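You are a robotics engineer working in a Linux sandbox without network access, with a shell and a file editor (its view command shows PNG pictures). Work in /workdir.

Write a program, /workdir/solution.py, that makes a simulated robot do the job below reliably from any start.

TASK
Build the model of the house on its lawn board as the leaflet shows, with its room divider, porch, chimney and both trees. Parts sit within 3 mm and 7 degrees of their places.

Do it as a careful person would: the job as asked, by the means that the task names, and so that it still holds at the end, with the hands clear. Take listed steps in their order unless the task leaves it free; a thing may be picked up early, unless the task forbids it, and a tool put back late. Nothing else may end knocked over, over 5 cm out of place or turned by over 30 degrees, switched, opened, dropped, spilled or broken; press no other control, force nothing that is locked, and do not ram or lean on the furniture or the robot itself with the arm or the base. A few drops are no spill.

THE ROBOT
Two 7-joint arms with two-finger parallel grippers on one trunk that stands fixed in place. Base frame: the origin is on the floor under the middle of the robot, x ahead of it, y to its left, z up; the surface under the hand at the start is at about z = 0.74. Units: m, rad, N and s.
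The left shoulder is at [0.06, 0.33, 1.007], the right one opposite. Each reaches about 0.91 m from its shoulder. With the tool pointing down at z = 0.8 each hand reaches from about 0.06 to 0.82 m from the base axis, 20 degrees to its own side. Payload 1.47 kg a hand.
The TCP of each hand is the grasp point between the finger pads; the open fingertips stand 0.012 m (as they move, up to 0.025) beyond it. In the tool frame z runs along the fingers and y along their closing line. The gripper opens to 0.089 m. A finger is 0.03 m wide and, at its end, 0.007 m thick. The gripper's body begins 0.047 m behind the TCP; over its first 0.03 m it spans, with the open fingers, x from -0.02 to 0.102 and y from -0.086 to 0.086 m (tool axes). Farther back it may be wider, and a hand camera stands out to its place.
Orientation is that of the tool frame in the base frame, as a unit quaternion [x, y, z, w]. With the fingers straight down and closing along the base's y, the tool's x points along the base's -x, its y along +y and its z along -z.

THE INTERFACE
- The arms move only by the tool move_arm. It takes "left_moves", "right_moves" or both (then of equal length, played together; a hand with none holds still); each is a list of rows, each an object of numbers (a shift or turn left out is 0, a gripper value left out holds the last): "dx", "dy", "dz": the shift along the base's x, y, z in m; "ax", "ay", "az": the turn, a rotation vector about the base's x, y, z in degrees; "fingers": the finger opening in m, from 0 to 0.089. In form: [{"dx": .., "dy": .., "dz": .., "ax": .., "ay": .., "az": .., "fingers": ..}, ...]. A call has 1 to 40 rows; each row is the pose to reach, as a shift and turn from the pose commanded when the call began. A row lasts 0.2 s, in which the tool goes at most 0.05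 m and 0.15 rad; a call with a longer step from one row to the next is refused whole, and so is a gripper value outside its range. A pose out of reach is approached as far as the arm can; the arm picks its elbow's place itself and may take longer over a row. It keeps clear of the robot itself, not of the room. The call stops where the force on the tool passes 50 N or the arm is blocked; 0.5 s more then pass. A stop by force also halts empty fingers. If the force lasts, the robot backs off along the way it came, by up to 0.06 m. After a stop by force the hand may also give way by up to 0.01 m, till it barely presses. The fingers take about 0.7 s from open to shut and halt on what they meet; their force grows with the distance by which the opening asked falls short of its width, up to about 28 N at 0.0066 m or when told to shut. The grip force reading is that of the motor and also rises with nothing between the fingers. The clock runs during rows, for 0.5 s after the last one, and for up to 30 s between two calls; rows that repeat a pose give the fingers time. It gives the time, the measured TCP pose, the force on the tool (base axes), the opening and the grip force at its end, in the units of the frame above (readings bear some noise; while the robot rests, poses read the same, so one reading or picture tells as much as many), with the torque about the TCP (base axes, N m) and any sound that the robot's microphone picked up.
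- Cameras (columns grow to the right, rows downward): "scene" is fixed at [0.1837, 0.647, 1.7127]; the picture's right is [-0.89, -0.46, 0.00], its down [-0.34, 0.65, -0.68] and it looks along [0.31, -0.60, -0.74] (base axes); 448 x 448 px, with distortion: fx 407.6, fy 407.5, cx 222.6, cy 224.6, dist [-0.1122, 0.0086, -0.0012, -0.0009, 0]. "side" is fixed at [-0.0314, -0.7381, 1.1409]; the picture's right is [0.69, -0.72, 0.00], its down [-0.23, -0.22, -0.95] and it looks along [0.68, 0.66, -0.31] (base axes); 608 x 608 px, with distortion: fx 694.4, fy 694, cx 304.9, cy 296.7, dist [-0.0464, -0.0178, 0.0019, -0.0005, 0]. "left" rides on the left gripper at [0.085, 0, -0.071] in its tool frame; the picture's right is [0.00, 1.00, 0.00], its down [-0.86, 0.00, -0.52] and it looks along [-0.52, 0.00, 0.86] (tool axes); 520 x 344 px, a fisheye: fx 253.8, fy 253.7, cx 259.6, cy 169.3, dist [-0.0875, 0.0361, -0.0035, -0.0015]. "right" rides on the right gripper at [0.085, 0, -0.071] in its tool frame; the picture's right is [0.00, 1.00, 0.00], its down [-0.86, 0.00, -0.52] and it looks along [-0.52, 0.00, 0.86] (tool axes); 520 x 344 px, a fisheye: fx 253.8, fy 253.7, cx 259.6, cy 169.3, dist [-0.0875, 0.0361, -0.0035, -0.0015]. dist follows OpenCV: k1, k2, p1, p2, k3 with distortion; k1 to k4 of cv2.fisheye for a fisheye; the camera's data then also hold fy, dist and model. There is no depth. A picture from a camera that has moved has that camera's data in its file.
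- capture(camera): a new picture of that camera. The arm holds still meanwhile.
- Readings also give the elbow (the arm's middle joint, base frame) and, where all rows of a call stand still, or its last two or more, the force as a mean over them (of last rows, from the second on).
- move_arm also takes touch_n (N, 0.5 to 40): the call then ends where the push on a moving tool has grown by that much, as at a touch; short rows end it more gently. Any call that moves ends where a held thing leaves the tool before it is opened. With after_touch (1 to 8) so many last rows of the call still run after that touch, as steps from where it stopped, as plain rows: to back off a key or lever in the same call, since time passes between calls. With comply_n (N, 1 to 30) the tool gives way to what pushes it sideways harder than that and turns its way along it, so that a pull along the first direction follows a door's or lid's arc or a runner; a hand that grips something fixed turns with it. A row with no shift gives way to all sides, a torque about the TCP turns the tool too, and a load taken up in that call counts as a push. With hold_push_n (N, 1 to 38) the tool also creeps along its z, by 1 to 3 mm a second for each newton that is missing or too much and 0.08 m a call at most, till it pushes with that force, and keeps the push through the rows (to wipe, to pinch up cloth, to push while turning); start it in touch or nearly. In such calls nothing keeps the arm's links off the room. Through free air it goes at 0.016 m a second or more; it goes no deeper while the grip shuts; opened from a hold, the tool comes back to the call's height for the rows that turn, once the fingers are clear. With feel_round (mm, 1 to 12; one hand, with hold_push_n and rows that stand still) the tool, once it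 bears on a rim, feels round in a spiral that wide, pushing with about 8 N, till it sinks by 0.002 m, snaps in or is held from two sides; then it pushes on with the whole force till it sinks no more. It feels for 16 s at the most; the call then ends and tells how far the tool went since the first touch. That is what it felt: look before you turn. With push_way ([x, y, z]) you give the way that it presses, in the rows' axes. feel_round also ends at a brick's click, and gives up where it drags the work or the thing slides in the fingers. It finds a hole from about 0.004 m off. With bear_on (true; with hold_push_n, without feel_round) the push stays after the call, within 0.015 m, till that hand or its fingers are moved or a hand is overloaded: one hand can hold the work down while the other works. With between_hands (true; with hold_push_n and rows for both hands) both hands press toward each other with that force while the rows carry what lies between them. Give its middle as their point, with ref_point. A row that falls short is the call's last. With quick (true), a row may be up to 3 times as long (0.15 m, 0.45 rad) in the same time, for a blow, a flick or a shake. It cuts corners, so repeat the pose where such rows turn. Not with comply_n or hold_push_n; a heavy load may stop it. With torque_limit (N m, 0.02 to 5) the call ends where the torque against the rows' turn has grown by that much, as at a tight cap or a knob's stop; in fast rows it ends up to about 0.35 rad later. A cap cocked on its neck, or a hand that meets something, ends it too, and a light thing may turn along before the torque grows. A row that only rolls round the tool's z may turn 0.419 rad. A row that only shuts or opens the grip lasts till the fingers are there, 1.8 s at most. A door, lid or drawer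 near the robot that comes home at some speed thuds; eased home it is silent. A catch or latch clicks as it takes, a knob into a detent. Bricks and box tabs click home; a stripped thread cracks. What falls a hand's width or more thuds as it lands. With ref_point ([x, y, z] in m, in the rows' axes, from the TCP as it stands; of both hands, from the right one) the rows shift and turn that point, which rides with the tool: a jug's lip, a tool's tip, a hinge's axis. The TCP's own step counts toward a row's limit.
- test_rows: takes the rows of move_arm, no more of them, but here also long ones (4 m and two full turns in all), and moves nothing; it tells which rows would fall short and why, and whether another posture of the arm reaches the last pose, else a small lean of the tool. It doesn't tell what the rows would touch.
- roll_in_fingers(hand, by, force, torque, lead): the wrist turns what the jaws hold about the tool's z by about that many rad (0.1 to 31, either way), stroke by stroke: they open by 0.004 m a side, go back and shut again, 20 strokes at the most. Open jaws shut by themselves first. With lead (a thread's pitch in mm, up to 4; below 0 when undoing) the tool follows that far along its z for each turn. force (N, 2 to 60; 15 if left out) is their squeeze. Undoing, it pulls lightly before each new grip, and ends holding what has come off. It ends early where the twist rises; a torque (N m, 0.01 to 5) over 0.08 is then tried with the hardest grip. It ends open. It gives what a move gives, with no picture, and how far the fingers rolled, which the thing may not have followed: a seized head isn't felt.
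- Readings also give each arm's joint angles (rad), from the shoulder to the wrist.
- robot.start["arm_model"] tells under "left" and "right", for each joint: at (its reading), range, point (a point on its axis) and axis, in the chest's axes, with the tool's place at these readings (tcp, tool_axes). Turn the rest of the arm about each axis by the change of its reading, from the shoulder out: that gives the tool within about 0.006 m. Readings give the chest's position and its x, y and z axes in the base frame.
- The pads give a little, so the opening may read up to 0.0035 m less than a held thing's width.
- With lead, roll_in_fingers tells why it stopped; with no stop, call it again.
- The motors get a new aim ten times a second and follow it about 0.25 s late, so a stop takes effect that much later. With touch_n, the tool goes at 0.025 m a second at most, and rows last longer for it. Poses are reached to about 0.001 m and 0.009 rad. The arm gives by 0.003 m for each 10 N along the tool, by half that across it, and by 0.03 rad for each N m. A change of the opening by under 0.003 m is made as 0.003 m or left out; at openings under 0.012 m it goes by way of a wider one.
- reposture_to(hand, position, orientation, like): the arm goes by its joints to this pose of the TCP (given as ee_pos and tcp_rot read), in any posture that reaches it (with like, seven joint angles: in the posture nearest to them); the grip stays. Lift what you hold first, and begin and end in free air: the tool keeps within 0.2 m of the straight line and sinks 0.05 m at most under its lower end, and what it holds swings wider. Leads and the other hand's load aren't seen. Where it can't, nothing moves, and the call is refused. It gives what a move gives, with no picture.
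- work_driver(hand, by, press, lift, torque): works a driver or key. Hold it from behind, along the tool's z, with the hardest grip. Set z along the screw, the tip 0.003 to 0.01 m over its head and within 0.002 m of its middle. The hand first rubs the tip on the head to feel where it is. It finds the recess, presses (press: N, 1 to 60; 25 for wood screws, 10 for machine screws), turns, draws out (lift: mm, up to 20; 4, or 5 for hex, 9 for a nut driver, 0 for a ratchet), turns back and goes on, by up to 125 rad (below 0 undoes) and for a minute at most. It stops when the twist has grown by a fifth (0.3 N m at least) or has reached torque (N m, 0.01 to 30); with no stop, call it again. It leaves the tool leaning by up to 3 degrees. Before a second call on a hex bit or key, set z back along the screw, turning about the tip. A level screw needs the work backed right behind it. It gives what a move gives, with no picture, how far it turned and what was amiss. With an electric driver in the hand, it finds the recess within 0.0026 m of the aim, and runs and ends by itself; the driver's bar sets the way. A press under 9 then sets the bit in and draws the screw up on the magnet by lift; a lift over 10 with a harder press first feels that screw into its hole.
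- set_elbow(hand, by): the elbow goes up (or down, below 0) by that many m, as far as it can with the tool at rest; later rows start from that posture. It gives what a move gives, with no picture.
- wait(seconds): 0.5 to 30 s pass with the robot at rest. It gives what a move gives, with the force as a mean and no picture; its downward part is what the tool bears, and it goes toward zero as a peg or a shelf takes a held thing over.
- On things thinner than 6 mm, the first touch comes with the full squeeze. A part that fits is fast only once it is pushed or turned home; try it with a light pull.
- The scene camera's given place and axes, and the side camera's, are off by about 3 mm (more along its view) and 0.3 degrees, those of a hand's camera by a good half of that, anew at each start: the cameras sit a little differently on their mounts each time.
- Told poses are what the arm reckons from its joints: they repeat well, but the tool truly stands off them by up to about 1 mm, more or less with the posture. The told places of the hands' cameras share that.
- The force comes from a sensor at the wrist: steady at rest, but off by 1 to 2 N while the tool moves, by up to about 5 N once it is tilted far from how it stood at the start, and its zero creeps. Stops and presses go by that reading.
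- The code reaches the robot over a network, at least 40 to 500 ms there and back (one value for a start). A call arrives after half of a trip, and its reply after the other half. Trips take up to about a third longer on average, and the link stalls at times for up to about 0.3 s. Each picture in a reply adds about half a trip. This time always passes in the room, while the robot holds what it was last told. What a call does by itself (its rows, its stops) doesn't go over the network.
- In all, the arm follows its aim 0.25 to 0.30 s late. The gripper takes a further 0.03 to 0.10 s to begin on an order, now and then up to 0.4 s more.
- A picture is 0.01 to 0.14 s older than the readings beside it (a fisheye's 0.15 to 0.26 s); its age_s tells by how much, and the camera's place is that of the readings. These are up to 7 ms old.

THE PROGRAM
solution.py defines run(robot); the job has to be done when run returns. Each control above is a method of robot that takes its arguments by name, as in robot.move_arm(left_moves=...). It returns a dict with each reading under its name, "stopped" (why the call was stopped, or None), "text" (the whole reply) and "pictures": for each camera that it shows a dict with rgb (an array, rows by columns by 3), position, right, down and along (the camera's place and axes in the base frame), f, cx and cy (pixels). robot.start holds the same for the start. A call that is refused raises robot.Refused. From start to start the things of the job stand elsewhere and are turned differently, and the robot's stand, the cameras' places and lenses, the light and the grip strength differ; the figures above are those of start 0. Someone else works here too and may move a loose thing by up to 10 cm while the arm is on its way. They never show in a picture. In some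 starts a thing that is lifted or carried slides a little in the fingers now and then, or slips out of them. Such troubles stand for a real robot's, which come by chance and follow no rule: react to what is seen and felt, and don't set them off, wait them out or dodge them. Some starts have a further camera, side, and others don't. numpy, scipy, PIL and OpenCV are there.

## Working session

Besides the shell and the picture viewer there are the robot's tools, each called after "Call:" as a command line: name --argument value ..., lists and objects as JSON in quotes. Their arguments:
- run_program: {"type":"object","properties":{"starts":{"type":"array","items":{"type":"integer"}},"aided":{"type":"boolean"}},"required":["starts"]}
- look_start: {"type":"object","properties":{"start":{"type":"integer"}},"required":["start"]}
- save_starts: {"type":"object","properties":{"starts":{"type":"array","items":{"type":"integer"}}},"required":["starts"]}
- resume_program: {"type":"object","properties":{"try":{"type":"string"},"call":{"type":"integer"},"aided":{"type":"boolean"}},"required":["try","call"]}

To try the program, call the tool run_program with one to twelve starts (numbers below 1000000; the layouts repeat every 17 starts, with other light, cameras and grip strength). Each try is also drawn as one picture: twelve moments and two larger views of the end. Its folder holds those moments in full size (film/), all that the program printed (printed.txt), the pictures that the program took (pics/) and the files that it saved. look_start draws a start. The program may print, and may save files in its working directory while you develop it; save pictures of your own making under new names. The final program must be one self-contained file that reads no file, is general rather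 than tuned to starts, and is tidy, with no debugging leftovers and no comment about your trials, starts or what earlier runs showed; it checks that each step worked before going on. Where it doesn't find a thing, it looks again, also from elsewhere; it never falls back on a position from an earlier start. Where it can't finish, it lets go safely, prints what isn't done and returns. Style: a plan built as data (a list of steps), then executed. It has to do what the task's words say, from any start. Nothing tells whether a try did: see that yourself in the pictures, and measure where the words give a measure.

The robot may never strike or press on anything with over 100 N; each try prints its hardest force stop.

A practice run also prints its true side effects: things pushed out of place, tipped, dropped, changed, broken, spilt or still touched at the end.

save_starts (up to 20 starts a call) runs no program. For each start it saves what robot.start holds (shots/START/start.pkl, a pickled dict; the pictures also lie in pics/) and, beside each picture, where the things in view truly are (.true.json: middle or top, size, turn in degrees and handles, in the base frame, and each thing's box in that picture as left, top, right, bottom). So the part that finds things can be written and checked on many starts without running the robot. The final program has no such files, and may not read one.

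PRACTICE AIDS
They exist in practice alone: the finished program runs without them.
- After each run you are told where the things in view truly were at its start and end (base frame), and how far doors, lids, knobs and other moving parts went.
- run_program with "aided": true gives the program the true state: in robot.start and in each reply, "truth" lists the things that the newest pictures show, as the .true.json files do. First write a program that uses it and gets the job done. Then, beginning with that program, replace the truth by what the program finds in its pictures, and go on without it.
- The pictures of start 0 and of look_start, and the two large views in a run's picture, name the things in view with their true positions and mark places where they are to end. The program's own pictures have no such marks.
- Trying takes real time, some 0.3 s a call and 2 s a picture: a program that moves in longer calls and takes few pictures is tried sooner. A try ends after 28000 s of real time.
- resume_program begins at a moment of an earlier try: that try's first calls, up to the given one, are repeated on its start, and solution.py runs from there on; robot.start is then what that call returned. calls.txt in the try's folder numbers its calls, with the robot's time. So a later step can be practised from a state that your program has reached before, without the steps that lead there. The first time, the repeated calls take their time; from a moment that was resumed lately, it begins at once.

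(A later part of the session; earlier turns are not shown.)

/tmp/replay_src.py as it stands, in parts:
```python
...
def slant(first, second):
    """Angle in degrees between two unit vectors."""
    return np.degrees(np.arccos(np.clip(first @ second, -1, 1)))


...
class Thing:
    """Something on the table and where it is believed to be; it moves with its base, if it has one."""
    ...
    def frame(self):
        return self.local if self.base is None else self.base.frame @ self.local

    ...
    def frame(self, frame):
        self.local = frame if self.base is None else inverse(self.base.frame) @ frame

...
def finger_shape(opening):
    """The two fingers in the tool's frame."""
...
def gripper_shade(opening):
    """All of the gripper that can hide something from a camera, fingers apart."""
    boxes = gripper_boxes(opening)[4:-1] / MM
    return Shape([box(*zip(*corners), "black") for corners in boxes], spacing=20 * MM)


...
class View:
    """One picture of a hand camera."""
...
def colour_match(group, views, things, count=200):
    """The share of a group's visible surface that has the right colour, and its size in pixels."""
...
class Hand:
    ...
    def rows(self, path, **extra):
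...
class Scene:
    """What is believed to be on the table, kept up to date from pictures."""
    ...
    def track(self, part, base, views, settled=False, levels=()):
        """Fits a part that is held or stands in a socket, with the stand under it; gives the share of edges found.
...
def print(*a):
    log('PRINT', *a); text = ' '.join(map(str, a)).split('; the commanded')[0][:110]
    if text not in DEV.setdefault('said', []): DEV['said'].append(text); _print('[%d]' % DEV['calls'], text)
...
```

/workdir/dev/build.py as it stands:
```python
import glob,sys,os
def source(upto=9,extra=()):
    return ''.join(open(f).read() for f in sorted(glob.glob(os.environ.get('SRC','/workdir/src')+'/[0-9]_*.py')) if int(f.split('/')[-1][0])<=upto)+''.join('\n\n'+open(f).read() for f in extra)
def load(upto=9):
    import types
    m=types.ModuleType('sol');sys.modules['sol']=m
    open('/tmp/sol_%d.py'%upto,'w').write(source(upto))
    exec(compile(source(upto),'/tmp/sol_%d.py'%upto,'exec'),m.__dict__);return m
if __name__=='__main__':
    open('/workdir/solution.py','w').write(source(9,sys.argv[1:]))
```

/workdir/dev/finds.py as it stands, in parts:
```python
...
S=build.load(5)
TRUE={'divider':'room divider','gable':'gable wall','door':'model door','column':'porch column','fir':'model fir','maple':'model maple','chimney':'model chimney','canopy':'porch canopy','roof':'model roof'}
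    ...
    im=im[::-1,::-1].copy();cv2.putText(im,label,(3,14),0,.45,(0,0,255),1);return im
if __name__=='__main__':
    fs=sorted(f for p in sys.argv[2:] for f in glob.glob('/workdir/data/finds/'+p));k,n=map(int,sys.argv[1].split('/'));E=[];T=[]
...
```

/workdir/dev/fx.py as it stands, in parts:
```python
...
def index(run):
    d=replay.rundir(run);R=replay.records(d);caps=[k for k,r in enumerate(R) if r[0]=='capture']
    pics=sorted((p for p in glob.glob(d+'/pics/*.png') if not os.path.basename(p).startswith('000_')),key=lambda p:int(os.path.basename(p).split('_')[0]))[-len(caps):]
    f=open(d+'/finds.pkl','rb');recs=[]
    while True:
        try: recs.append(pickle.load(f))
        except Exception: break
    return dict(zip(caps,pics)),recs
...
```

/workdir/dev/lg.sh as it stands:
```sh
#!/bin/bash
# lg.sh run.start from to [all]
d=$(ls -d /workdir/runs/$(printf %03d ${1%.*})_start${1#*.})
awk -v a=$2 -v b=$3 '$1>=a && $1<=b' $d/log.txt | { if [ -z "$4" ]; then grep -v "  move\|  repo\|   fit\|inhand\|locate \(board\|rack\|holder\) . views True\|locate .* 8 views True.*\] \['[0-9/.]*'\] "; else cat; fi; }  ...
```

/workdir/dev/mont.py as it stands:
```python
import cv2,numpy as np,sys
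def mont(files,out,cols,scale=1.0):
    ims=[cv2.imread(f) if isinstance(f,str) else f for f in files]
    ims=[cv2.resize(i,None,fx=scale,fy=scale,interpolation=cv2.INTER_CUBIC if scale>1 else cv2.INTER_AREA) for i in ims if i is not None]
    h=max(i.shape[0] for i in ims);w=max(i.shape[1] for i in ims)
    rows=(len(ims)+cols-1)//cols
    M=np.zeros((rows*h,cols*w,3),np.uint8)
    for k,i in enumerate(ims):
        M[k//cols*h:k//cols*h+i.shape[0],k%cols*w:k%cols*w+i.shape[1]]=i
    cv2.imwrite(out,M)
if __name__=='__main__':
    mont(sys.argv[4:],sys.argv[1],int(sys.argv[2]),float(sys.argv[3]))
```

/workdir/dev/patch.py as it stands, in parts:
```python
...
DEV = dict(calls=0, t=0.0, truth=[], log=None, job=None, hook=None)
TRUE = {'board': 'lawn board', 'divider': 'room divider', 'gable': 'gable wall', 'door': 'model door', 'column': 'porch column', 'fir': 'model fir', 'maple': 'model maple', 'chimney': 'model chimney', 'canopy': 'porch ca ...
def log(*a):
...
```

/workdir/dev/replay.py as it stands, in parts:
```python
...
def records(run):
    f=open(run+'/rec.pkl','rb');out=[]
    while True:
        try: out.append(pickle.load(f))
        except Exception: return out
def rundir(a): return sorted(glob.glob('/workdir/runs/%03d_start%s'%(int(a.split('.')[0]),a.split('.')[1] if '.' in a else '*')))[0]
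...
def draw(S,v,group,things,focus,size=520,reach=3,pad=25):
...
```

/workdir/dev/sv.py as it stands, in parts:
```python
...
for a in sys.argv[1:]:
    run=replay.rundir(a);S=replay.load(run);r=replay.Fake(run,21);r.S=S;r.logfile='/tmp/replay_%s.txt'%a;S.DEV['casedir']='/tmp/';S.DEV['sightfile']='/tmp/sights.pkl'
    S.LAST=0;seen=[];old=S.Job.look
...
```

View /workdir/view/a.png

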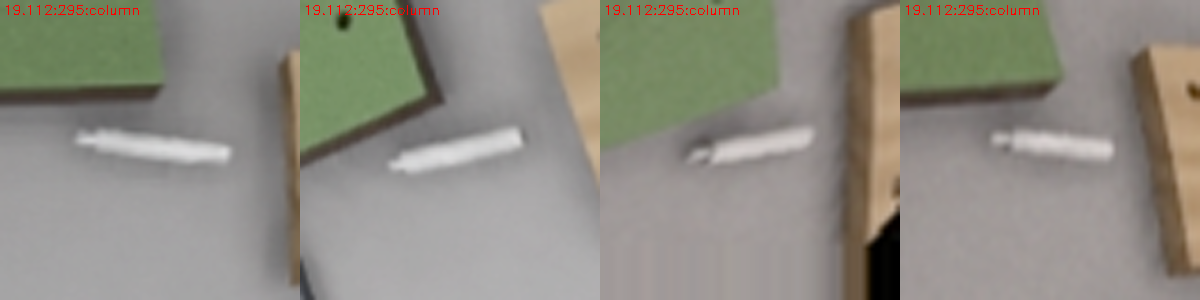

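```bash
cd /workdir/dev; F='locate \(roof\|canopy\|maple\|fir\|board\|rack\|holder\) [0-9]* views True'; W=200 ./lg.sh 19.113 88 152 all | grep -v "$F\|  fit\| fit \|inhand" | awk '$1<=99 || $1>=120' | head -42; echo; W=200 ./lg.sh 19.107 247 330 | grep -v "$F" | head -30
```

```text
 89 192 move r by [-200.2 0.3 0. ] err [0.2 0.2 0.5 0. 0. -0.1] F [0.3, 0.3, 0.2] w88.8 
 90 192 locate door 8 views True [476.7 34.7 773.4] tilt 90 true[0.7 -1.3 1.4] t90 NEW [99/0.96, 44/0.81, 2/0.66, 4/0.69, 103/0.98, 43/0.81, 101/0.97, 45/0.82, 4/0.68, 43/0.81, 43/0.81] 6.4s
 90 192 TAKE door left tilt 0/0 stretch 0.66/0.37 hold [-18.6 0. 41. ] to [406.8 238.8 752.6]
 91 210 repo r [300. -500. 1020.6] err [-0.6 -0.2 -0.5 -0.1 0.1 -0.2] like [-0.9 -0.5 0. 2.3 0.4 1.5 0.9] got [-0.9 -0.5 0. 2.3 0.4 1.5 0.9]
 92 213 repo l [477.6 49.8 1000.6] err [-0.2 -0.6 0.2 0.1 0.1 0.1] like [0.6 0.1 0. 1.8 0. 1.2 -1. ] got [0.6 0.1 0. 1.8 -0. 1.2 -1. ]
 93 213 locate door 1 views True [475.9 36.1 773.4] tilt 90 true[-0.1 0.1 1.4] t90 [-0.8 1.4 0.1 0. 0. -0.1] [39/1.00, 13/0.85, 14/0.81] 0.2s
 94 217 move l by [0.2 -0.1 -163.9] err [0.1 -0.3 -0.5 0.1 0.1 0.1] F [-0.3, -0.5, 0.4] w18.5 
 95 217 locate door 1 views True [475.5 39. 774.1] tilt 91 true[-0.5 3. 2.1] t90 [2.9 54.7 1.1 -1. -1.2 179.7] [73/0.95, 74/0.92, 37/0.86] 0.3s
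 95 217 PRINT door: it has moved
 96 219 grip l 0.0305 w30.3 F [-0.3, -0.4, 0.2]
 97 221 move l by [0.1 -0. 30. ] err [0.2 -0.3 0.3 0. 0. 0. ] F [-0.8, -0.6, 0.2] w30.3 
 97 221 TAKE door left tilt 41/50 stretch 0.86/0.92 hold [-18.8 0. 56.8] to [505. 49.4 753.3]
 98 223 move l by [0. 0. 133.7] err [0.2 0.1 0.3 -0.1 -0.2 -0.1] F [-0.1, -0.5, 0.0] w30.3 
 99 225 repo l [470.8 -21.4 1000.6] err [-0. -0.5 0.4 -0.2 0.1 0. ] like [0.9 0.7 0. 1. -0.5 2. -0.8] got [0.9 0.7 -0. 1. -0.5 2. -0.8]
 120 264 grip r 0.019 w18.9 F [0.0, 0.1, -0.4]
 121 266 move r by [-0.8 0.2 45. ] err [-0.3 -0.1 0.2 0. 0. 0. ] F [0.1, 0.3, 0.0] w18.9 
 122 266 locate door 1 views True [381.2 240.2 752.5] tilt 90 true[2.2 0.2 0.5] t90 [-0.3 0.5 0. 0.1 0.3 0.3] [30/0.99, 8/0.73, 8/0.72] 0.1s
 122 266 TAKE door right tilt 40/50 stretch 0.79/0.63 hold [-21.1 0. 58.7] to [505. 49.4 753.3]
 123 268 move l by [0. 0. 25.2] err [0.5 -0.1 0.4 0.1 0. 0.1] F [-0.2, -0.5, 0.3] w88.4 
 124 269 repo l [300. 500. 1020.6] err [0.3 -0.1 0.4 -0. -0.1 -0.1] like [-0.9 -0.5 0. 2.3 0.4 1.5 0.9] got [-0.9 -0.5 -0. 2.3 0.4 1.5 0.9]
 125 271 move r by [0. 0. 184.6] err [0. -0.1 0.4 -0. 0.1 0. ] F [-0.1, 0.2, -0.4] w18.9 
 126 276 repo r [319.6 239.6 1000.6] err [0. 0.3 -0.3 -0.1 -0.1 -0. ] like [1.4 0.4 0. 1.6 -0.8 1.1 1.7] got [1.4 0.4 0. 1.6 -0.8 1.1 1.7]
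 127 276 locate door 1 views True [377.2 241.8 752.6] tilt 90 true[-1.8 1.8 0.6] t90 [-4. 1.3 0.1 0. -0. -0.6] [12/1.00, 6/0.89, 5/0.84] 0.1s
 128 278 text move_arm right hand out of reach, approached as far as the arm can: row 2 (row 2: the arm would meet the other arm; short by 0.009 m and 0.0 rad)
 129 280 move r by [0.7 -0.9 -191.8] err [-5.6 -14.4 179.8 -0.1 0. -0. ] F [-1.5, -0.3, -2.6] w18.9 
 129 280 PRINT door: the right hand cant reach that far
 130 282 grip r 0.0309 w30.7 F [-1.4, -0.2, -2.6]
 131 283 move r by [-19.3 -0.2 23. ] err [0.5 0.1 0.1 0. 0. 0. ] F [-1.5, -0.4, -2.7] w30.7 
 131 283 TAKE door right tilt 40/50 stretch 0.79/0.63 hold [-21.1 0. 58.7] to [505. 49.4 753.3]
 132 288 repo r [315.6 241.8 1000.6] err [0. 0.5 0.1 -0. -0.1 -0.3] like [1.4 0.4 0. 1.6 -0.8 1.1 -1.5] got [1.3 0.4 0.1 1.6 -0.8 1.2 -1.4]
 133 288 locate door 1 views True [378.5 240.2 752.6] tilt 90 true[-0.5 0.2 0.6] t90 [1.3 -1.5 0. 0. 0. 0.4] [19/1.00, 15/1.00, 13/1.00] 0.2s
 134 290 text move_arm right hand out of reach, approached as far as the arm can: row 2 (row 2: the arm would meet the other arm; short by 0.016 m and 0.0 rad)
 135 292 move r by [0.5 -0.2 -192. ] err [-5.7 -13.6 186.8 0. -0.1 -0.1] F [-1.5, -0.2, -2.6] w18.9 
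 135 292 PRINT door: the right hand cant reach that far
 136 293 grip r 0.0309 w30.7 F [-1.7, -0.2, -2.4]
 137 294 text move_arm right hand out of reach, approached as far as the arm can: row 2 (row 2: the arm would meet the other arm; short by 0.01 m and 0.0 rad)
 138 296 move r by [-19.3 -0.1 22.9] err [6.8 -13.8 -5.5 0. 0. 0. ] F [-1.6, -0.1, -2.6] w30.7 
 138 296 PRINT door: the right hand cant reach that far
 138 296 TAKE door right tilt 50/40 stretch 0.78/0.64 hold [-17.7 0. 62.1] to [505. 49.4 753.3]
 139 296 REFUSED reposture_to it found no way there; nothing moved
 139 296 PRINT door: the right arm refused: it found no way there; nothing moved
 139 296 TAKE door right tilt 40/50 stretch 0.79/0.63 hold [-21.1 0. 58.7] to [505. 49.4 753.3]

 247 396 grip l 0 w0.0 F [-0.2, -0.5, -0.9]
 247 396 PRINT gable: FORCED DROP
 248 397 grip l 0.012 w11.9 F [-0.1, -0.8, -0.7]
 268 430 locate gable 8 views True [847.6 194.6 795.1] tilt 90 true[0.6 -0.4 0.1] t90 NEW [208/0.90, 30/0.60, 205/0.89, 32/0.61, 28/0.59] 10.4s
 268 430 SLIDE gable
 272 451 locate gable 1 views True [845. 194.9 795.3] tilt 90 true[-2. -0.1 0.3] t90 [-2.8 0.5 0.1 0. -0. -0.1] [107/0.95, ] 0.2s
 276 460 PRINT gable: there was no way to take it from where it lay
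 277 461 grip l 0.012 w11.9 F [-0.5, -0.2, -0.9]
 298 494 locate gable 8 views True [880.7 145.7 743.9] tilt 90 true[-0.3 -0.3 -0.1] t90 NEW [384/0.95, 30/0.53, 378/0.94, 370/0.94, 381/0.95, 29/0.53, 26/0.50, 379/0.94, 32/0.55, 30/0.54] 7.5s
 298 494 SLIDE gable
 302 515 locate gable 1 views True [880. 144.4 744.8] tilt 90 true[-1. -1.6 0.8] t90 [-0.7 -1.3 1. -0.1 0. -0. ] [162/0.90, ] 0.2s
 306 523 PRINT gable: there was no way to take it from where it lay
 307 524 grip l 0.012 w11.9 F [-0.8, -0.5, -0.7]
 328 559 locate gable 8 views True [900.7 122.1 744. ] tilt 90 true[-0.3 0.1 0. ] t90 NEW [414/0.93, 29/0.51, 45/0.58, 33/0.52, 413/0.93, 405/0.93, 31/0.52, 418/0.93, 78/0.64, 38/0.56, 38/0.55] 13.4s
 328 559 SLIDE gable
 328 559 PRINT gable: there was no way to take it from where it lay
```

```bash
cd /workdir/dev; F='locate \(roof\|maple\|fir\|board\|rack\|holder\) [0-9]* views True\|text move_arm stopped'; W=170 ./lg.sh 19.109 322 395 | grep -v "$F" | head -34; echo ...; W=170 ./lg.sh 19.109 480 530 | grep -v "$F" | head -24
```

```text
 325 603 locate column 8 views True [523.3 -93. 773.4] tilt 0 true[0.3 -2. 1.4] t0 NEW [66/0.88, 65/0.88, 63/0.84, 39/0.76, 39/0.76] 9.0s
 325 603 TAKE column left tilt 0/0 stretch 0.85/0.77 hold [0. 0. 57.7] to [576.8 76.1 753.4]
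 328 619 locate column 1 views True [522.3 -91.7 773.3] tilt 0 true[-0.7 -0.7 1.3] t0 [-1. 1.2 -0.1 0. -0. 0. ] [13/0.89] 0.0s
 330 622 locate column 1 views True [521.8 -92. 773.3] tilt 0 true[-1.2 -1. 1.3] t0 [-0.5 -0.3 0. -0. 0. 171.5] [11/0.73, 12/0.72, 2/0.50, 4/0.54, 4/0.55, 11/0.71, 4/0.53
 335 636 grip l 0 w10.0 F [0.6, 0.0, 0.5]
 342 650 sight 0.69 column on board [-27.6 -53.4 52.2] lean [-0.3 1.2] yaw -165.3 true[0.3 -1.6 1.9] t1
 346 657 sight 0.45 column on board [-28.1 -54.7 3.5] lean [0. 0.2] yaw -164.7 true[-0.1 -1.4 1.6] t1
 350 667 sight 0.39 column on board [-27.9 -53.3 -8.2] lean [-0.1 -0.1] yaw -165.1 true[0.1 -1.1 2.2] t0
 351 673 grip l 0.020999999999999998 w20.8 F [0.4, -0.2, 0.4]
 354 675 sight 0.69 column on board [-28.2 -54. -8. ] lean [-0.4 -0.4] yaw -165.0 true[-1.2 -1. 1.6] t0
 354 675 STEP 12 build column real 1026 cpu 125
 354 675 TAKE column right tilt 10/10 stretch 0.48/0.79 hold [-1.2 -2.1 57.4] to [574.9 20.5 753.7]
 365 700 grip r 0 w10.0 F [0.2, -0.5, 0.2]
 371 709 sight 0.77 column on board [29.1 -55.6 42.7] lean [0.3 -0.7] yaw 30.0 true[1.1 0.4 0.9] t1
 378 720 sight 0.60 column on board [27.9 -54.7 3.8] lean [-0.3 -0. ] yaw 30.0 true[0.9 0.3 1.1] t0
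 385 731 sight 0.55 column on board [27.4 -54. -1.4] lean [0.1 0. ] yaw 30.0 true[0.3 0.2 0.6] t0
 388 736 sight 0.71 column on board [27.1 -54.6 6.4] lean [0.4 0.3] yaw 30.1 true[-0.1 0.4 1.5] t0
 395 747 sight 0.54 column on board [27.6 -54.7 -7.5] lean [-0.1 0.4] yaw 30.2 true[0.2 0.4 1.9] t1
...
 482 966 sight 0.88 canopy on board [1.7 -54.7 87.7] lean [-0. -0.8] yaw 89.9 true[-0.9 0.8 0.9] t0
 487 977 sight 0.88 canopy on board [0. -54.7 71.6] lean [0. 0.4] yaw 89.9 true[-0.9 0.5 0.6] t1
 494 991 sight 0.91 canopy on board [0.1 -56. 59.4] lean [-0.2 -0.2] yaw 90.0 true[-1.2 0.1 -0.1] t1
 498 998 sight 0.91 canopy on board [-0.6 -53.7 55. ] lean [-0.2 -0.7] yaw 90.2 true[-1.2 0.2 0.8] t0
 501 1006 sight 0.91 canopy on board [0.2 -54. 61.2] lean [0.2 0.6] yaw 90.1 true[-0.8 0.5 0.8] t1
 508 1020 sight 0.93 canopy on board [-0.6 -53.4 54.7] lean [-0.3 0.1] yaw 90.1 true[-0.4 0.4 0. ] t0
 511 1028 sight 0.93 canopy on board [0.1 -53.8 60. ] lean [-0.3 0. ] yaw 90.1 true[-0.6 0.6 0.4] t0
 518 1042 sight 0.95 canopy on board [0.1 -53.3 54.7] lean [0.2 -0.6] yaw 90.1 true[-1. 0.5 0.2] t0
 521 1049 sight 0.95 canopy on board [0.5 -53.8 60.3] lean [0.1 0. ] yaw 90.0 true[-0.8 1.1 0.8] t1
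 527 1059 sight 0.93 canopy on board [-2.2 -53.1 54.7] lean [-0.1 -0.2] yaw 90.3 true[-0.4 0.9 0.2] t0
 530 1067 sight 0.93 canopy on board [-1.9 -53.5 60.6] lean [-0.1 -0. ] yaw 90.2 true[-0.5 0.6 1.2] t1
```

```bash
cd /workdir/dev; cat > tr.py <<'EOF'
# tr.py run name from to : changes of the true pose (relative to the board) of things with that name
import sys,replay,numpy as np
R=replay.records(replay.rundir(sys.argv[1]));names=sys.argv[2].split(',');a,b=map(int,sys.argv[3:5]);last={};board=None
for k,(n,_,rep) in enumerate(R[:b]):
    T=rep.get('truth') or []
    for t in T:
        if t['name']=='lawn board': board=np.array(t['centre'])
    if k<a or n!='capture' or board is None: continue
    for name in names:
        c=sorted((tuple(np.round((np.array(t['centre'])-board)*1e3).astype(int).tolist())+(t['tilt'],) for t in T if name in t['name']),key=lambda x:x[1])
        o=last.get(name)
        if c and (o is None or any(min(np.abs(np.subtract(x,y)).max() for y in o)>1 for x in c)): print(k,name,c);last[name]=c+[y for y in (o or []) if len(c)<len(o) and min(abs(y[1]-x[1]) for x in c)>20]
EOF
python3 tr.py 19.109 column 350 700 | head -20; echo; python3 tr.py 19.104 column,door 440 800 | head -24; echo;  python3 tr.py 19.102 column 530 850 | head -20
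```

```text
350 column [(-151, -336, 32, 0), (-54, 28, 34, 0)]
370 column [(-56, -30, 85, 1), (-54, 28, 34, 0)]
377 column [(-54, -28, 46, 0), (-54, 28, 34, 0)]
384 column [(-53, -28, 41, 0), (-54, 28, 34, 0)]
387 column [(-53, -27, 48, 0), (-54, 28, 34, 0)]
394 column [(-53, -28, 34, 1), (-54, 28, 34, 0)]
421 column [(-51, -31, 34, 8), (-49, 32, 35, 14)]
500 column [(-50, -33, 34, 13), (-50, 32, 34, 13)]
544 column [(-49, -32, 34, 14), (-49, 33, 34, 15)]
599 column [(-50, -33, 34, 13), (-49, 32, 34, 13)]

441 column [(-72, -76, 16, 90), (-54, 28, 34, 0)]
441 door [(-26, 0, 40, 0), (-2, 0, 14, 90)]
457 column [(-119, -540, 27, 89), (-54, 28, 34, 0)]
463 column [(-119, -540, -5, 90), (-54, 28, 34, 0)]
482 column [(-55, -29, 75, 1), (-54, 28, 34, 0)]
488 column [(-55, -26, 47, 2), (-54, 28, 34, 0)]
494 column [(-55, -27, 34, 3), (-54, 28, 34, 0)]
498 column [(-54, -28, 34, 0), (-54, 28, 34, 0)]
521 column [(-54, -28, 34, 0), (-50, 28, 34, 8)]
581 column [(-54, -28, 34, 1), (-49, 28, 34, 10)]
669 column [(-54, -28, 34, 0), (-49, 26, 34, 10)]
676 column [(-54, -28, 34, 0), (-49, 27, 34, 12)]
679 column [(-54, -28, 34, 0), (-49, 26, 34, 10)]
705 column [(-53, -28, 34, 0), (-49, 26, 34, 12)]
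774 column [(-53, -28, 34, 0), (-49, 24, 34, 13)]
790 column [(-52, -28, 34, 2), (-48, 24, 34, 15)]
790 door [(-24, 0, 40, 2), (-2, 0, 14, 90)]
799 column [(-53, -28, 34, 0), (-49, 23, 34, 14)]
799 door [(-25, 0, 40, 0), (-2, 0, 14, 90)]

532 column [(-148, -326, 32, 0), (-129, -210, 13, 90)]
548 column [(-148, -326, 32, 0), (-54, 26, 83, 0)]
555 column [(-148, -326, 32, 0), (-54, 27, 46, 1)]
560 column [(-148, -326, 32, 0), (-54, 27, 34, 0)]
581 column [(-54, -28, 87, 0), (-54, 27, 34, 0)]
588 column [(-54, -28, 46, 1), (-54, 27, 34, 0)]
592 column [(-54, -28, 34, 0), (-54, 27, 34, 0)]
623 column [(-49, -33, 35, 14), (-54, 27, 34, 0)]
704 column [(-49, -33, 34, 16), (-53, 27, 34, 1)]
707 column [(-50, -33, 34, 13), (-54, 28, 34, 0)]
722 column [(-49, -33, 34, 16), (-53, 27, 34, 1)]
725 column [(-50, -33, 34, 13), (-54, 28, 34, 0)]
732 column [(-49, -33, 34, 16), (-53, 27, 34, 2)]
735 column [(-50, -33, 34, 14), (-54, 28, 34, 0)]
752 column [(-49, -33, 34, 15), (-54, 27, 34, 2)]
755 column [(-50, -33, 34, 13), (-54, 28, 34, 0)]
762 column [(-49, -33, 34, 15), (-53, 28, 34, 1)]
765 column [(-50, -33, 34, 13), (-54, 28, 34, 0)]
793 column [(-49, -33, 34, 16), (-53, 27, 34, 2)]
796 column [(-50, -33, 34, 14), (-54, 28, 34, 0)]
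```

```bash
cd /workdir/dev; F='locate \(roof\|canopy\|maple\|fir\|board\|rack\|holder\) [0-9]* views True\|text move_arm stopped'; python3 tr.py 19.104 "model door" 90 440 | head; W=170 ./lg.sh 19.104 88 190 | grep -v "$F" | cut -c1-150| head -36; echo; python3 tr.py 19.105 "model door" 130 300 | tail -8;  W=170 ./lg.sh 19.105 140 225 | grep -v "$F" | grep "TAKE\|sight\|PRINT\|STEP" | head -24
```

```text
91 model door [(-14, -27, 14, 90)]
104 model door [(-145, 193, 28, 90)]
110 model door [(-147, 191, -6, 90)]
129 model door [(-25, -2, 121, 1)]
134 model door [(-28, 0, 45, 1)]
142 model door [(-28, 0, 37, 2)]
147 model door [(-3, 0, 14, 90)]
 88 169 locate door 8 views True [665. 20.5 764. ] tilt 90 true[-1. -2.5 0. ] t90 NEW [218/0.93, 143/0.84, 141/0.84, 7/0.66, 218/0.93, 140/0.84, 33/0.
 88 169 TAKE door left tilt 0/0 stretch 0.93/0.62 hold [0. 22.7 18. ] to [521.5 220.9 744. ]
 91 187 locate door 1 views True [666.4 21.7 763.9] tilt 90 true[0.4 -1.3 -0.1] t90 [1.4 1.3 -0.2 -0. -0. -0.1] [56/0.95, 32/0.85, 32/0.85] 0.1s
 93 190 locate door 1 views True [665.7 22.8 763.7] tilt 90 true[-0.3 -0.2 -0.3] t90 [-0.5 1. -0.1 -0. 0. 0.4] [102/0.96, 31/0.76, 31/0.76] 0.1s
 98 197 hover 1.6 [0. -0.1 0.3]
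 99 198 grip l 0 w24.1 F [0.0, -0.1, 0.1]
 108 213 grip l 0.035 w34.8 F [-0.1, 0.0, 0.1]
 110 215 locate door 1 views True [533.4 240.6 743.7] tilt 90 true[0.4 -0.4 -0.3] t90 [-1.3 -2.7 2.6 -0.2 0. -0.3] [33/0.90, 4/0.59, 13/0.76] 0.3s
 110 215 TAKE door left tilt 30/60 stretch 0.73/0.64 hold [-0. 27. 42.7] to [654.2 47.9 751.8]
 115 225 locate door 1 views True [531.7 239.7 744. ] tilt 90 true[-1.3 -1.3 0. ] t90 [-1.7 -0.9 0.2 0.1 -0. -0.1] [11/1.00, 6/0.89, ] 0.1s
 115 225 locate door 1 views True [531.7 239.7 744. ] tilt 90 true[-1.3 -1.3 0. ] t90 [-0. 0. 0. -0. 0. -0.] [11/1.00, 6/0.89, ] 0.1s
 117 228 locate door 1 views True [530.7 238. 744.1] tilt 90 true[-2.3 -3. 0.1] t90 [-1. -1.6 0. 0. -0. -0. ] [22/0.94, ] 0.1s
 122 234 hover 1.7 [0.1 -0.2 -1.7]
 123 236 grip l 0 w24.1 F [0.1, -0.3, -0.6]
 130 247 sight 0.61 door on board [2.3 -23.4 78.8] lean [0.2 -0.3] yaw 179.9 true[-1.3 1.1 -8. ] t1
 135 254 sight 0.53 door on board [-0. -27. 3.6] lean [-0.1 0.2] yaw -179.6 true[-1.8 0.9 -7.4] t1
 143 265 sight 0.51 door on board [-0. -29.1 -6.4] lean [0. 4.9] yaw 179.3 true[-1.4 0.4 -9.6] t2
 144 268 grip l 0.035 w34.8 F [1.2, 1.0, -0.4]
 148 270 sight 0.61 door on board [-0. -26.4 -8.2] lean [2.5 -0.2] yaw 179.9 true[-26.6 -0.2 11.6] t90
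 148 270 STEP 4 build doorway wall real 501 cpu 76
 148 270 TAKE doorway wall left tilt 0/0 stretch 0.83/0.90 hold [0. 0. 78.6] to [650.9 51. 749.8]
 159 289 grip l 0 w8.1 F [0.6, -0.4, 0.0]
 165 298 sight 0.94 doorway wall on board [-1.9 -28.4 80. ] lean [0.2 -0.4] yaw -0.1 true[-0.7 -1.2 -0.6] t1
 172 307 sight 0.90 doorway wall on board [-0.9 -29. 63.1] lean [-0.1 0. ] yaw 0.4 true[-1. -1.2 -0.3] t0
 179 316 sight 0.93 doorway wall on board [-0.4 -29.7 39.6] lean [-0. -0.] yaw -0.1 true[-0.7 -1.8 0.1] t0
 186 325 sight 0.94 doorway wall on board [0.1 -28.9 3.7] lean [0. 0.] yaw -0.1 true[-0.6 -1.5 -0.6] t0

194 model door [(-26, -4, 37, 1)]
197 model door [(-26, -3, 44, 1)]
202 model door [(-26, -3, 37, 1)]
207 model door [(-26, 7, 32, 26)]
238 model door [(-26, 7, 32, 28)]
245 model door [(-26, 10, 29, 45)]
251 model door [(-26, 11, 28, 53)]
259 model door [(-26, 29, 21, 108)]
 142 268 TAKE door right tilt 10/10 stretch 0.75/0.69 hold [-18.3 -0. 44.2] to [482.4 -489.5 751. ]
 163 310 TAKE door right tilt 40/50 stretch 0.88/0.73 hold [-21.1 0. 58.7] to [605. -51.6 750.6]
 183 345 sight 0.68 door on board [2.5 -25. 19.9] lean [0.1 -0.2] yaw 179.9 true[-0.9 -0.4 -3.5] t1
 188 350 sight 0.66 door on board [1.6 -25.5 3.3] lean [0.1 -0. ] yaw 179.9 true[-0.5 0.5 -3.5] t1
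 195 358 sight 0.71 door on board [1.4 -25.3 -1. ] lean [0.2 -0.1] yaw 179.9 true[-0.4 0.8 -3.6] t1
 198 360 sight 0.77 door on board [0.6 -25.9 -3.6] lean [0.3 0.1] yaw -179.8 true[-1. 0.6 -13.3] t1
 203 367 sight 0.79 door on board [0.8 -25.6 -7.8] lean [-0.2 0.1] yaw -179.9 true[-0.5 0.6 -10.3] t1
 208 373 sight 0.79 door on board [0.7 -26.5 -7.3] lean [0.3 0.9] yaw -178.6 true[-1.2 -9.7 -4.7] t26
 208 373 STEP 4 build doorway wall real 561 cpu 72
 208 373 TAKE doorway wall left tilt 0/0 stretch 0.74/0.91 hold [0. -0. 78.6] to [602.7 -51.9 750.6]
 225 400 sight 0.95 doorway wall on board [0.5 -27. 74.4] lean [0.3 -0.4] yaw -0.0 true[-0.6 -2.3 0.6] t0
```

```bash
cd /workdir/dev; export OMP_NUM_THREADS=1 OPENBLAS_NUM_THREADS=1; W=170 ./lg.sh 19.104 122 148 all | grep "inhand\| move" | cut -c1-140; W=170 ./lg.sh 19.105 172 208 all | grep "inhand\|hover\|grip" | cut -c1-140; cat > sg.py <<'EOF'
# sg.py run:call ... : re-runs recorded tracks (sights.pkl); picture in view/a.png
import sys,pickle,cv2,numpy as np,fx,replay,functools
from finds import S,mont,TRUE
@functools.lru_cache(4)
def sights(run):
    f=open(replay.rundir(run)+'/sights.pkl','rb');out=[]
    while True:
        try: out.append(pickle.load(f))
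        except Exception: return out
def load(run,r):
    pics=fx.index(run)[0];sc=S.Scene();ev=sc.everything;sc.table=r['table'];part=ev[r['part']]
    for t,(l,b) in zip(ev,r['things']): t.local,t.base=l,None if b is None else ev[b]
    if r['tool'] is not None: part.base=S.Thing('tool',None,r['tool']);part.grasped=r['grasp']
    views=[]
    for d in r['views']:
        v=S.View.__new__(S.View);v.__dict__.update(d);v.image=cv2.imread(pics[d['call']])[...,::-1].astype(np.float32);v._maps=None;v.table=sc.table
        v.grippers=[t for f,w in d['hands'] for t in (S.Thing('fingers',S.finger_shape(round(w,3)),f),S.Thing('body',S.gripper_shade(round(w,3)),f))];views.append(v)
    return sc,part,None if r['base'] is None else ev[r['base']],views
def error(r,part):
    c=[t for t in r['truth'] if t['name']==TRUE.get(part.name,part.name)]
    if not c: return None
    t=min(c,key=lambda t:np.linalg.norm(t['centre']-part.middle));return np.r_[(part.middle-t['centre'])*1e3,S.slant(part.frame[:3,2],S.Z),t['tilt']].round(1)
if __name__=='__main__':
    ims=[]
    for a in sys.argv[1:]:
        run,call,*name=a.split(':')
        for r in sights(run):
            if r['views'][-1]['call']==int(call) and (not name or fx.NAMES[r['part']].startswith(name[0])):
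                sc,part,base,views=load(run,r);e0=error(r,part);s=sc.track(part,base,views,settled=r.get('settled',bool(name)),levels=r.get('levels',()));print(a,part.name,'%.2f'%s,e0,error(r,part))
                ims+=[replay.draw(S,v,[part],sc.known,part,300,pad=22) for v in views]
    mont(ims,'/workdir/view/a.png',4)
EOF
python3 sg.py 19.104:130 19.104:143 19.104:148 19.105:198
```

```text
 122 234 move l by [0. 0. 1.7] err [-0.1 -0.1 -0.6 0. 0. 0. ] F [0.3, -0.5, -0.7] w34.8 
 124 238 move l by [0. 0. 15.] err [0. -0.4 -0.6 0. 0. 0. ] F [0.2, -0.5, -0.9] w24.1 
 126 244 move l by [89. -204.7 98.6] err [0.1 -0.3 -0. 0.3 -0.1 0.6] F [1.0, 1.0, -0.5] w24.1 
 128 247 move r by [274. 331.4 -44.9] err [0.7 0.4 -0.2 0.2 0. 0.2] F [-0.5, -0.2, -0.2] w88.7 
 130 247 inhand door true [4.5 1. -1.8] est [-3.1 -0. 1.1] [0.1 0. -0.1] tilt 1 0
 131 250 move l by [-2.4 2.4 0.1] err [0.9 0.4 0.5 -0.1 0. 0.4] F [1.1, 0.8, -0.7] w24.1 
 132 251 move l by [-0.8 -0.6 -0.5] err [-0.1 -0.2 0.1 0. 0. 0. ] F [1.3, 0.9, -0.5] w24.1 
 133 254 move l by [0. 0. -74.9] err [-0.1 0.1 0. 0. 0. 0. ] F [1.1, 0.8, -0.5] w24.1 5
 135 254 inhand door true [4.2 0.9 -1.2] est [-3.1 -0. 1.1] [0.1 0. -0.1] tilt 1 0
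 136 257 move l by [0.8 0.1 0.4] err [0.4 -0.6 0.5 0.1 -0.3 -0.1] F [1.0, 0.9, -0.4] w24.1 
 137 258 move l by [-0.6 0.5 -0.7] err [0.4 -0.7 -0.4 0. 0. 0. ] F [1.1, 0.9, -0.6] w24.1 
 138 259 move l by [-0.4 0.7 0.4] err [0.2 0.3 0.8 0. 0. 0. ] F [1.2, 1.0, -0.7] w24.1 
 139 260 move l by [-0.2 -0.3 -0.8] err [0. 0.4 -0.6 0. 0. 0. ] F [1.3, 1.0, -0.6] w24.1 
 140 263 text move_arm stopped in row 11 (left hand): the force on the tool changed by as much as was asked; the commanded pose now lies on 
 140 263 move l by [0. 0. -17.4] err [0.7 -0.1 9.4 -0.4 -0.3 0. ] F [1.5, 0.9, 0.3] w24.1 7
 141 265 move l by [0. 0. -6.5] err [0.6 -0.5 6.2 0.1 -0.4 -0.2] F [0.3, 1.9, 8.4] w24.1 12
 143 265 inhand door true [4. 0.6 -2.7] est [-5. 0.2 0.8] [-0.1 -5.8 0.1] tilt 2 1
 146 270 move l by [-39.3 0.3 21.9] err [0. 0.1 0. -0.1 0.1 -0.1] F [1.1, 0.8, -0.6] w34.8 
 175 330 hover 2.2 [-0.2 -0.1 -2. ]
 176 331 grip r 0 w7.9 F [0.2, 0.8, -0.9]
 183 345 inhand door true [2.6 0.9 -2.2] est [-0.3 -0. -0.2] [-0. 0.1 0.1] tilt 1 0
 188 350 inhand door true [2. 0.4 -2.9] est [-0.3 -0. -0.2] [-0. 0.1 0.1] tilt 1 0
 195 358 inhand door true [1.9 0.4 -3.1] est [-0.3 -0. -0.2] [-0. 0.1 0.1] tilt 1 0
 198 360 inhand door true [2.4 0.6 -2.6] est [-7.3 -0.3 6.5] [0.2 0.4 -0. ] tilt 1 0
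 203 367 inhand door true [2.3 0.2 -2.5] est [-5.1 -0.2 4.7] [0.2 0.2 0.1] tilt 1 1
 204 370 grip r 0.019 w18.7 F [-0.8, 0.7, -0.6]
19.104:130 door 0.61 [-1.  1. -5.  0.  1.] [-1.  1. -8.  0.  1.]
19.104:143 door 0.41 [-0.  1. -8.  1.  2.] [-0.  0. -8.  0.  2.]
19.104:148 door 0.61 [-26.   1.  12.   0.  90.] [-27.  -0.  12.   3.  90.]
19.105:198 door 0.77 [-1.  0. -4.  0.  1.] [ -1.   1. -13.   0.   1.]
```

View /workdir/view/a.png

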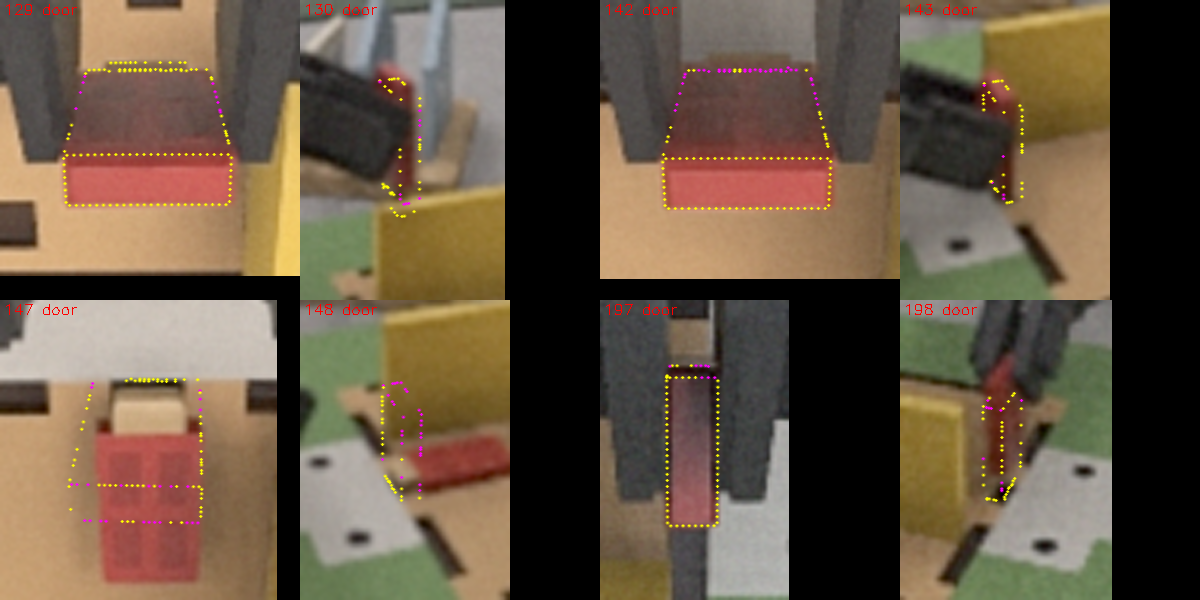

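```bash
cd /workdir/dev; export OMP_NUM_THREADS=1 OPENBLAS_NUM_THREADS=1; cat > sb.py <<'EOF'
# sb.py k/n out run-patterns : standing-part tracks; saves (run, call, name, share, colour, size, truth error, tilt est, tilt true, moved)
import sys,glob,pickle,numpy as np,sg,fx
from finds import S
k,n=map(int,sys.argv[1].split('/'));rows=[]
runs=['%d.%s'%(int(d.split('/')[-1][:3]),d.split('start')[1]) for p in sys.argv[3:] for d in sorted(glob.glob('/workdir/runs/'+p))]
for run in runs[k::n]:
    try: recs=sg.sights(run)
    except Exception: continue
    for i,r in enumerate(recs):
        if r['tool'] is not None or r['base']!=0: continue
        sc,part,base,views=sg.load(run,r);f0=part.frame;many=sum(o['views'][-1]['call']==r['views'][-1]['call'] for o in recs)>1
        c0=S.colour_match([part],views,sc.known);e0=sg.error(r,part)
        s=sc.track(part,base,views,settled=many);c=S.colour_match([part],views,sc.known)
        rows.append(dict(run=run,call=r['views'][-1]['call'],name=part.name,many=many,share=s,c0=c0[0],colour=c[0],size=c[1],e0=e0,e=sg.error(r,part),moved=part.error(f0)))
pickle.dump(rows,open(sys.argv[2],'wb'))
EOF
(timeout 570 python3 sb.py 0/2 /tmp/sb0.pkl '019*' '018*' '013*' &); timeout 570 python3 sb.py 1/2 /tmp/sb1.pkl '019*' '018*' '013*'; sleep 15; cat > sr.py <<'EOF'
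import pickle,numpy as np
R=[r for k in (0,1) for r in pickle.load(open('/tmp/sb%d.pkl'%k,'rb'))]
bad=lambda r:r['e0'] is not None and (np.linalg.norm(r['e0'][:3])>6 or abs(r['e0'][3]-r['e0'][4])>4)
for name in sorted({r['name'] for r in R}):
  for many in (False,True):
    G=[r for r in R if r['name']==name and not bad(r) and r['many']==many and r['size']>=0]
    if G: print('%-13s %d n%3d'%(name,many,len(G)),*('%s %s'%(k,np.percentile([r[k] for r in G],(0,5,50)).round(2)) for k in ('share','colour','size')),'moved',np.max([r['moved'] for r in G],axis=0).round(4))
for r in [r for r in R if bad(r)][:40]: print('BAD',r['run'],r['call'],r['name'],int(r['many']),'share %.2f colour %.2f/%.2f size %.0f'%(r['share'],r['c0'],r['colour'],r['size']),r['e0'],r['e'])
EOF
python3 sr.py | sed 's/ \+/ /g'
```

```text
Traceback (most recent call last):
  File "/workdir/dev/sb.py", line 11, in <module>
    sc,part,base,views=sg.load(run,r);f0=part.frame;many=sum(o['views'][-1]['call']==r['views'][-1]['call'] for o in recs)>1
                       ~~~~~~~^^^^^^^
  File "/workdir/dev/sg.py", line 11, in load
    pics=fx.index(run)[0];sc=S.Scene();ev=sc.everything;sc.table=r['table'];part=ev[r['part']]
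         ~~~~~~~~^^^^^
  File "/workdir/dev/fx.py", line 9, in index
    f=open(d+'/finds.pkl','rb');recs=[]
FileNotFoundError: [Errno 2] No such file or directory: '/workdir/runs/013_start1/finds.pkl'
Traceback (most recent call last):
  File "/workdir/dev/sb.py", line 11, in <module>
    sc,part,base,views=sg.load(run,r);f0=part.frame;many=sum(o['views'][-1]['call']==r['views'][-1]['call'] for o in recs)>1
                       ~~~~~~~^^^^^^^
  File "/workdir/dev/sg.py", line 11, in load
    pics=fx.index(run)[0];sc=S.Scene();ev=sc.everything;sc.table=r['table'];part=ev[r['part']]
         ~~~~~~~~^^^^^
  File "/workdir/dev/fx.py", line 9, in index
    f=open(d+'/finds.pkl','rb');recs=[]
FileNotFoundError: [Errno 2] No such file or directory: '/workdir/runs/013_start11/finds.pkl'
Traceback (most recent call last):
  File "/workdir/dev/sr.py", line 2, in <module>
    R=[r for k in (0,1) for r in pickle.load(open('/tmp/sb%d.pkl'%k,'rb'))]
                                             ~~~~^^^^^^^^^^^^^^^^^^^^^^^^
FileNotFoundError: [Errno 2] No such file or directory: '/tmp/sb0.pkl'
```

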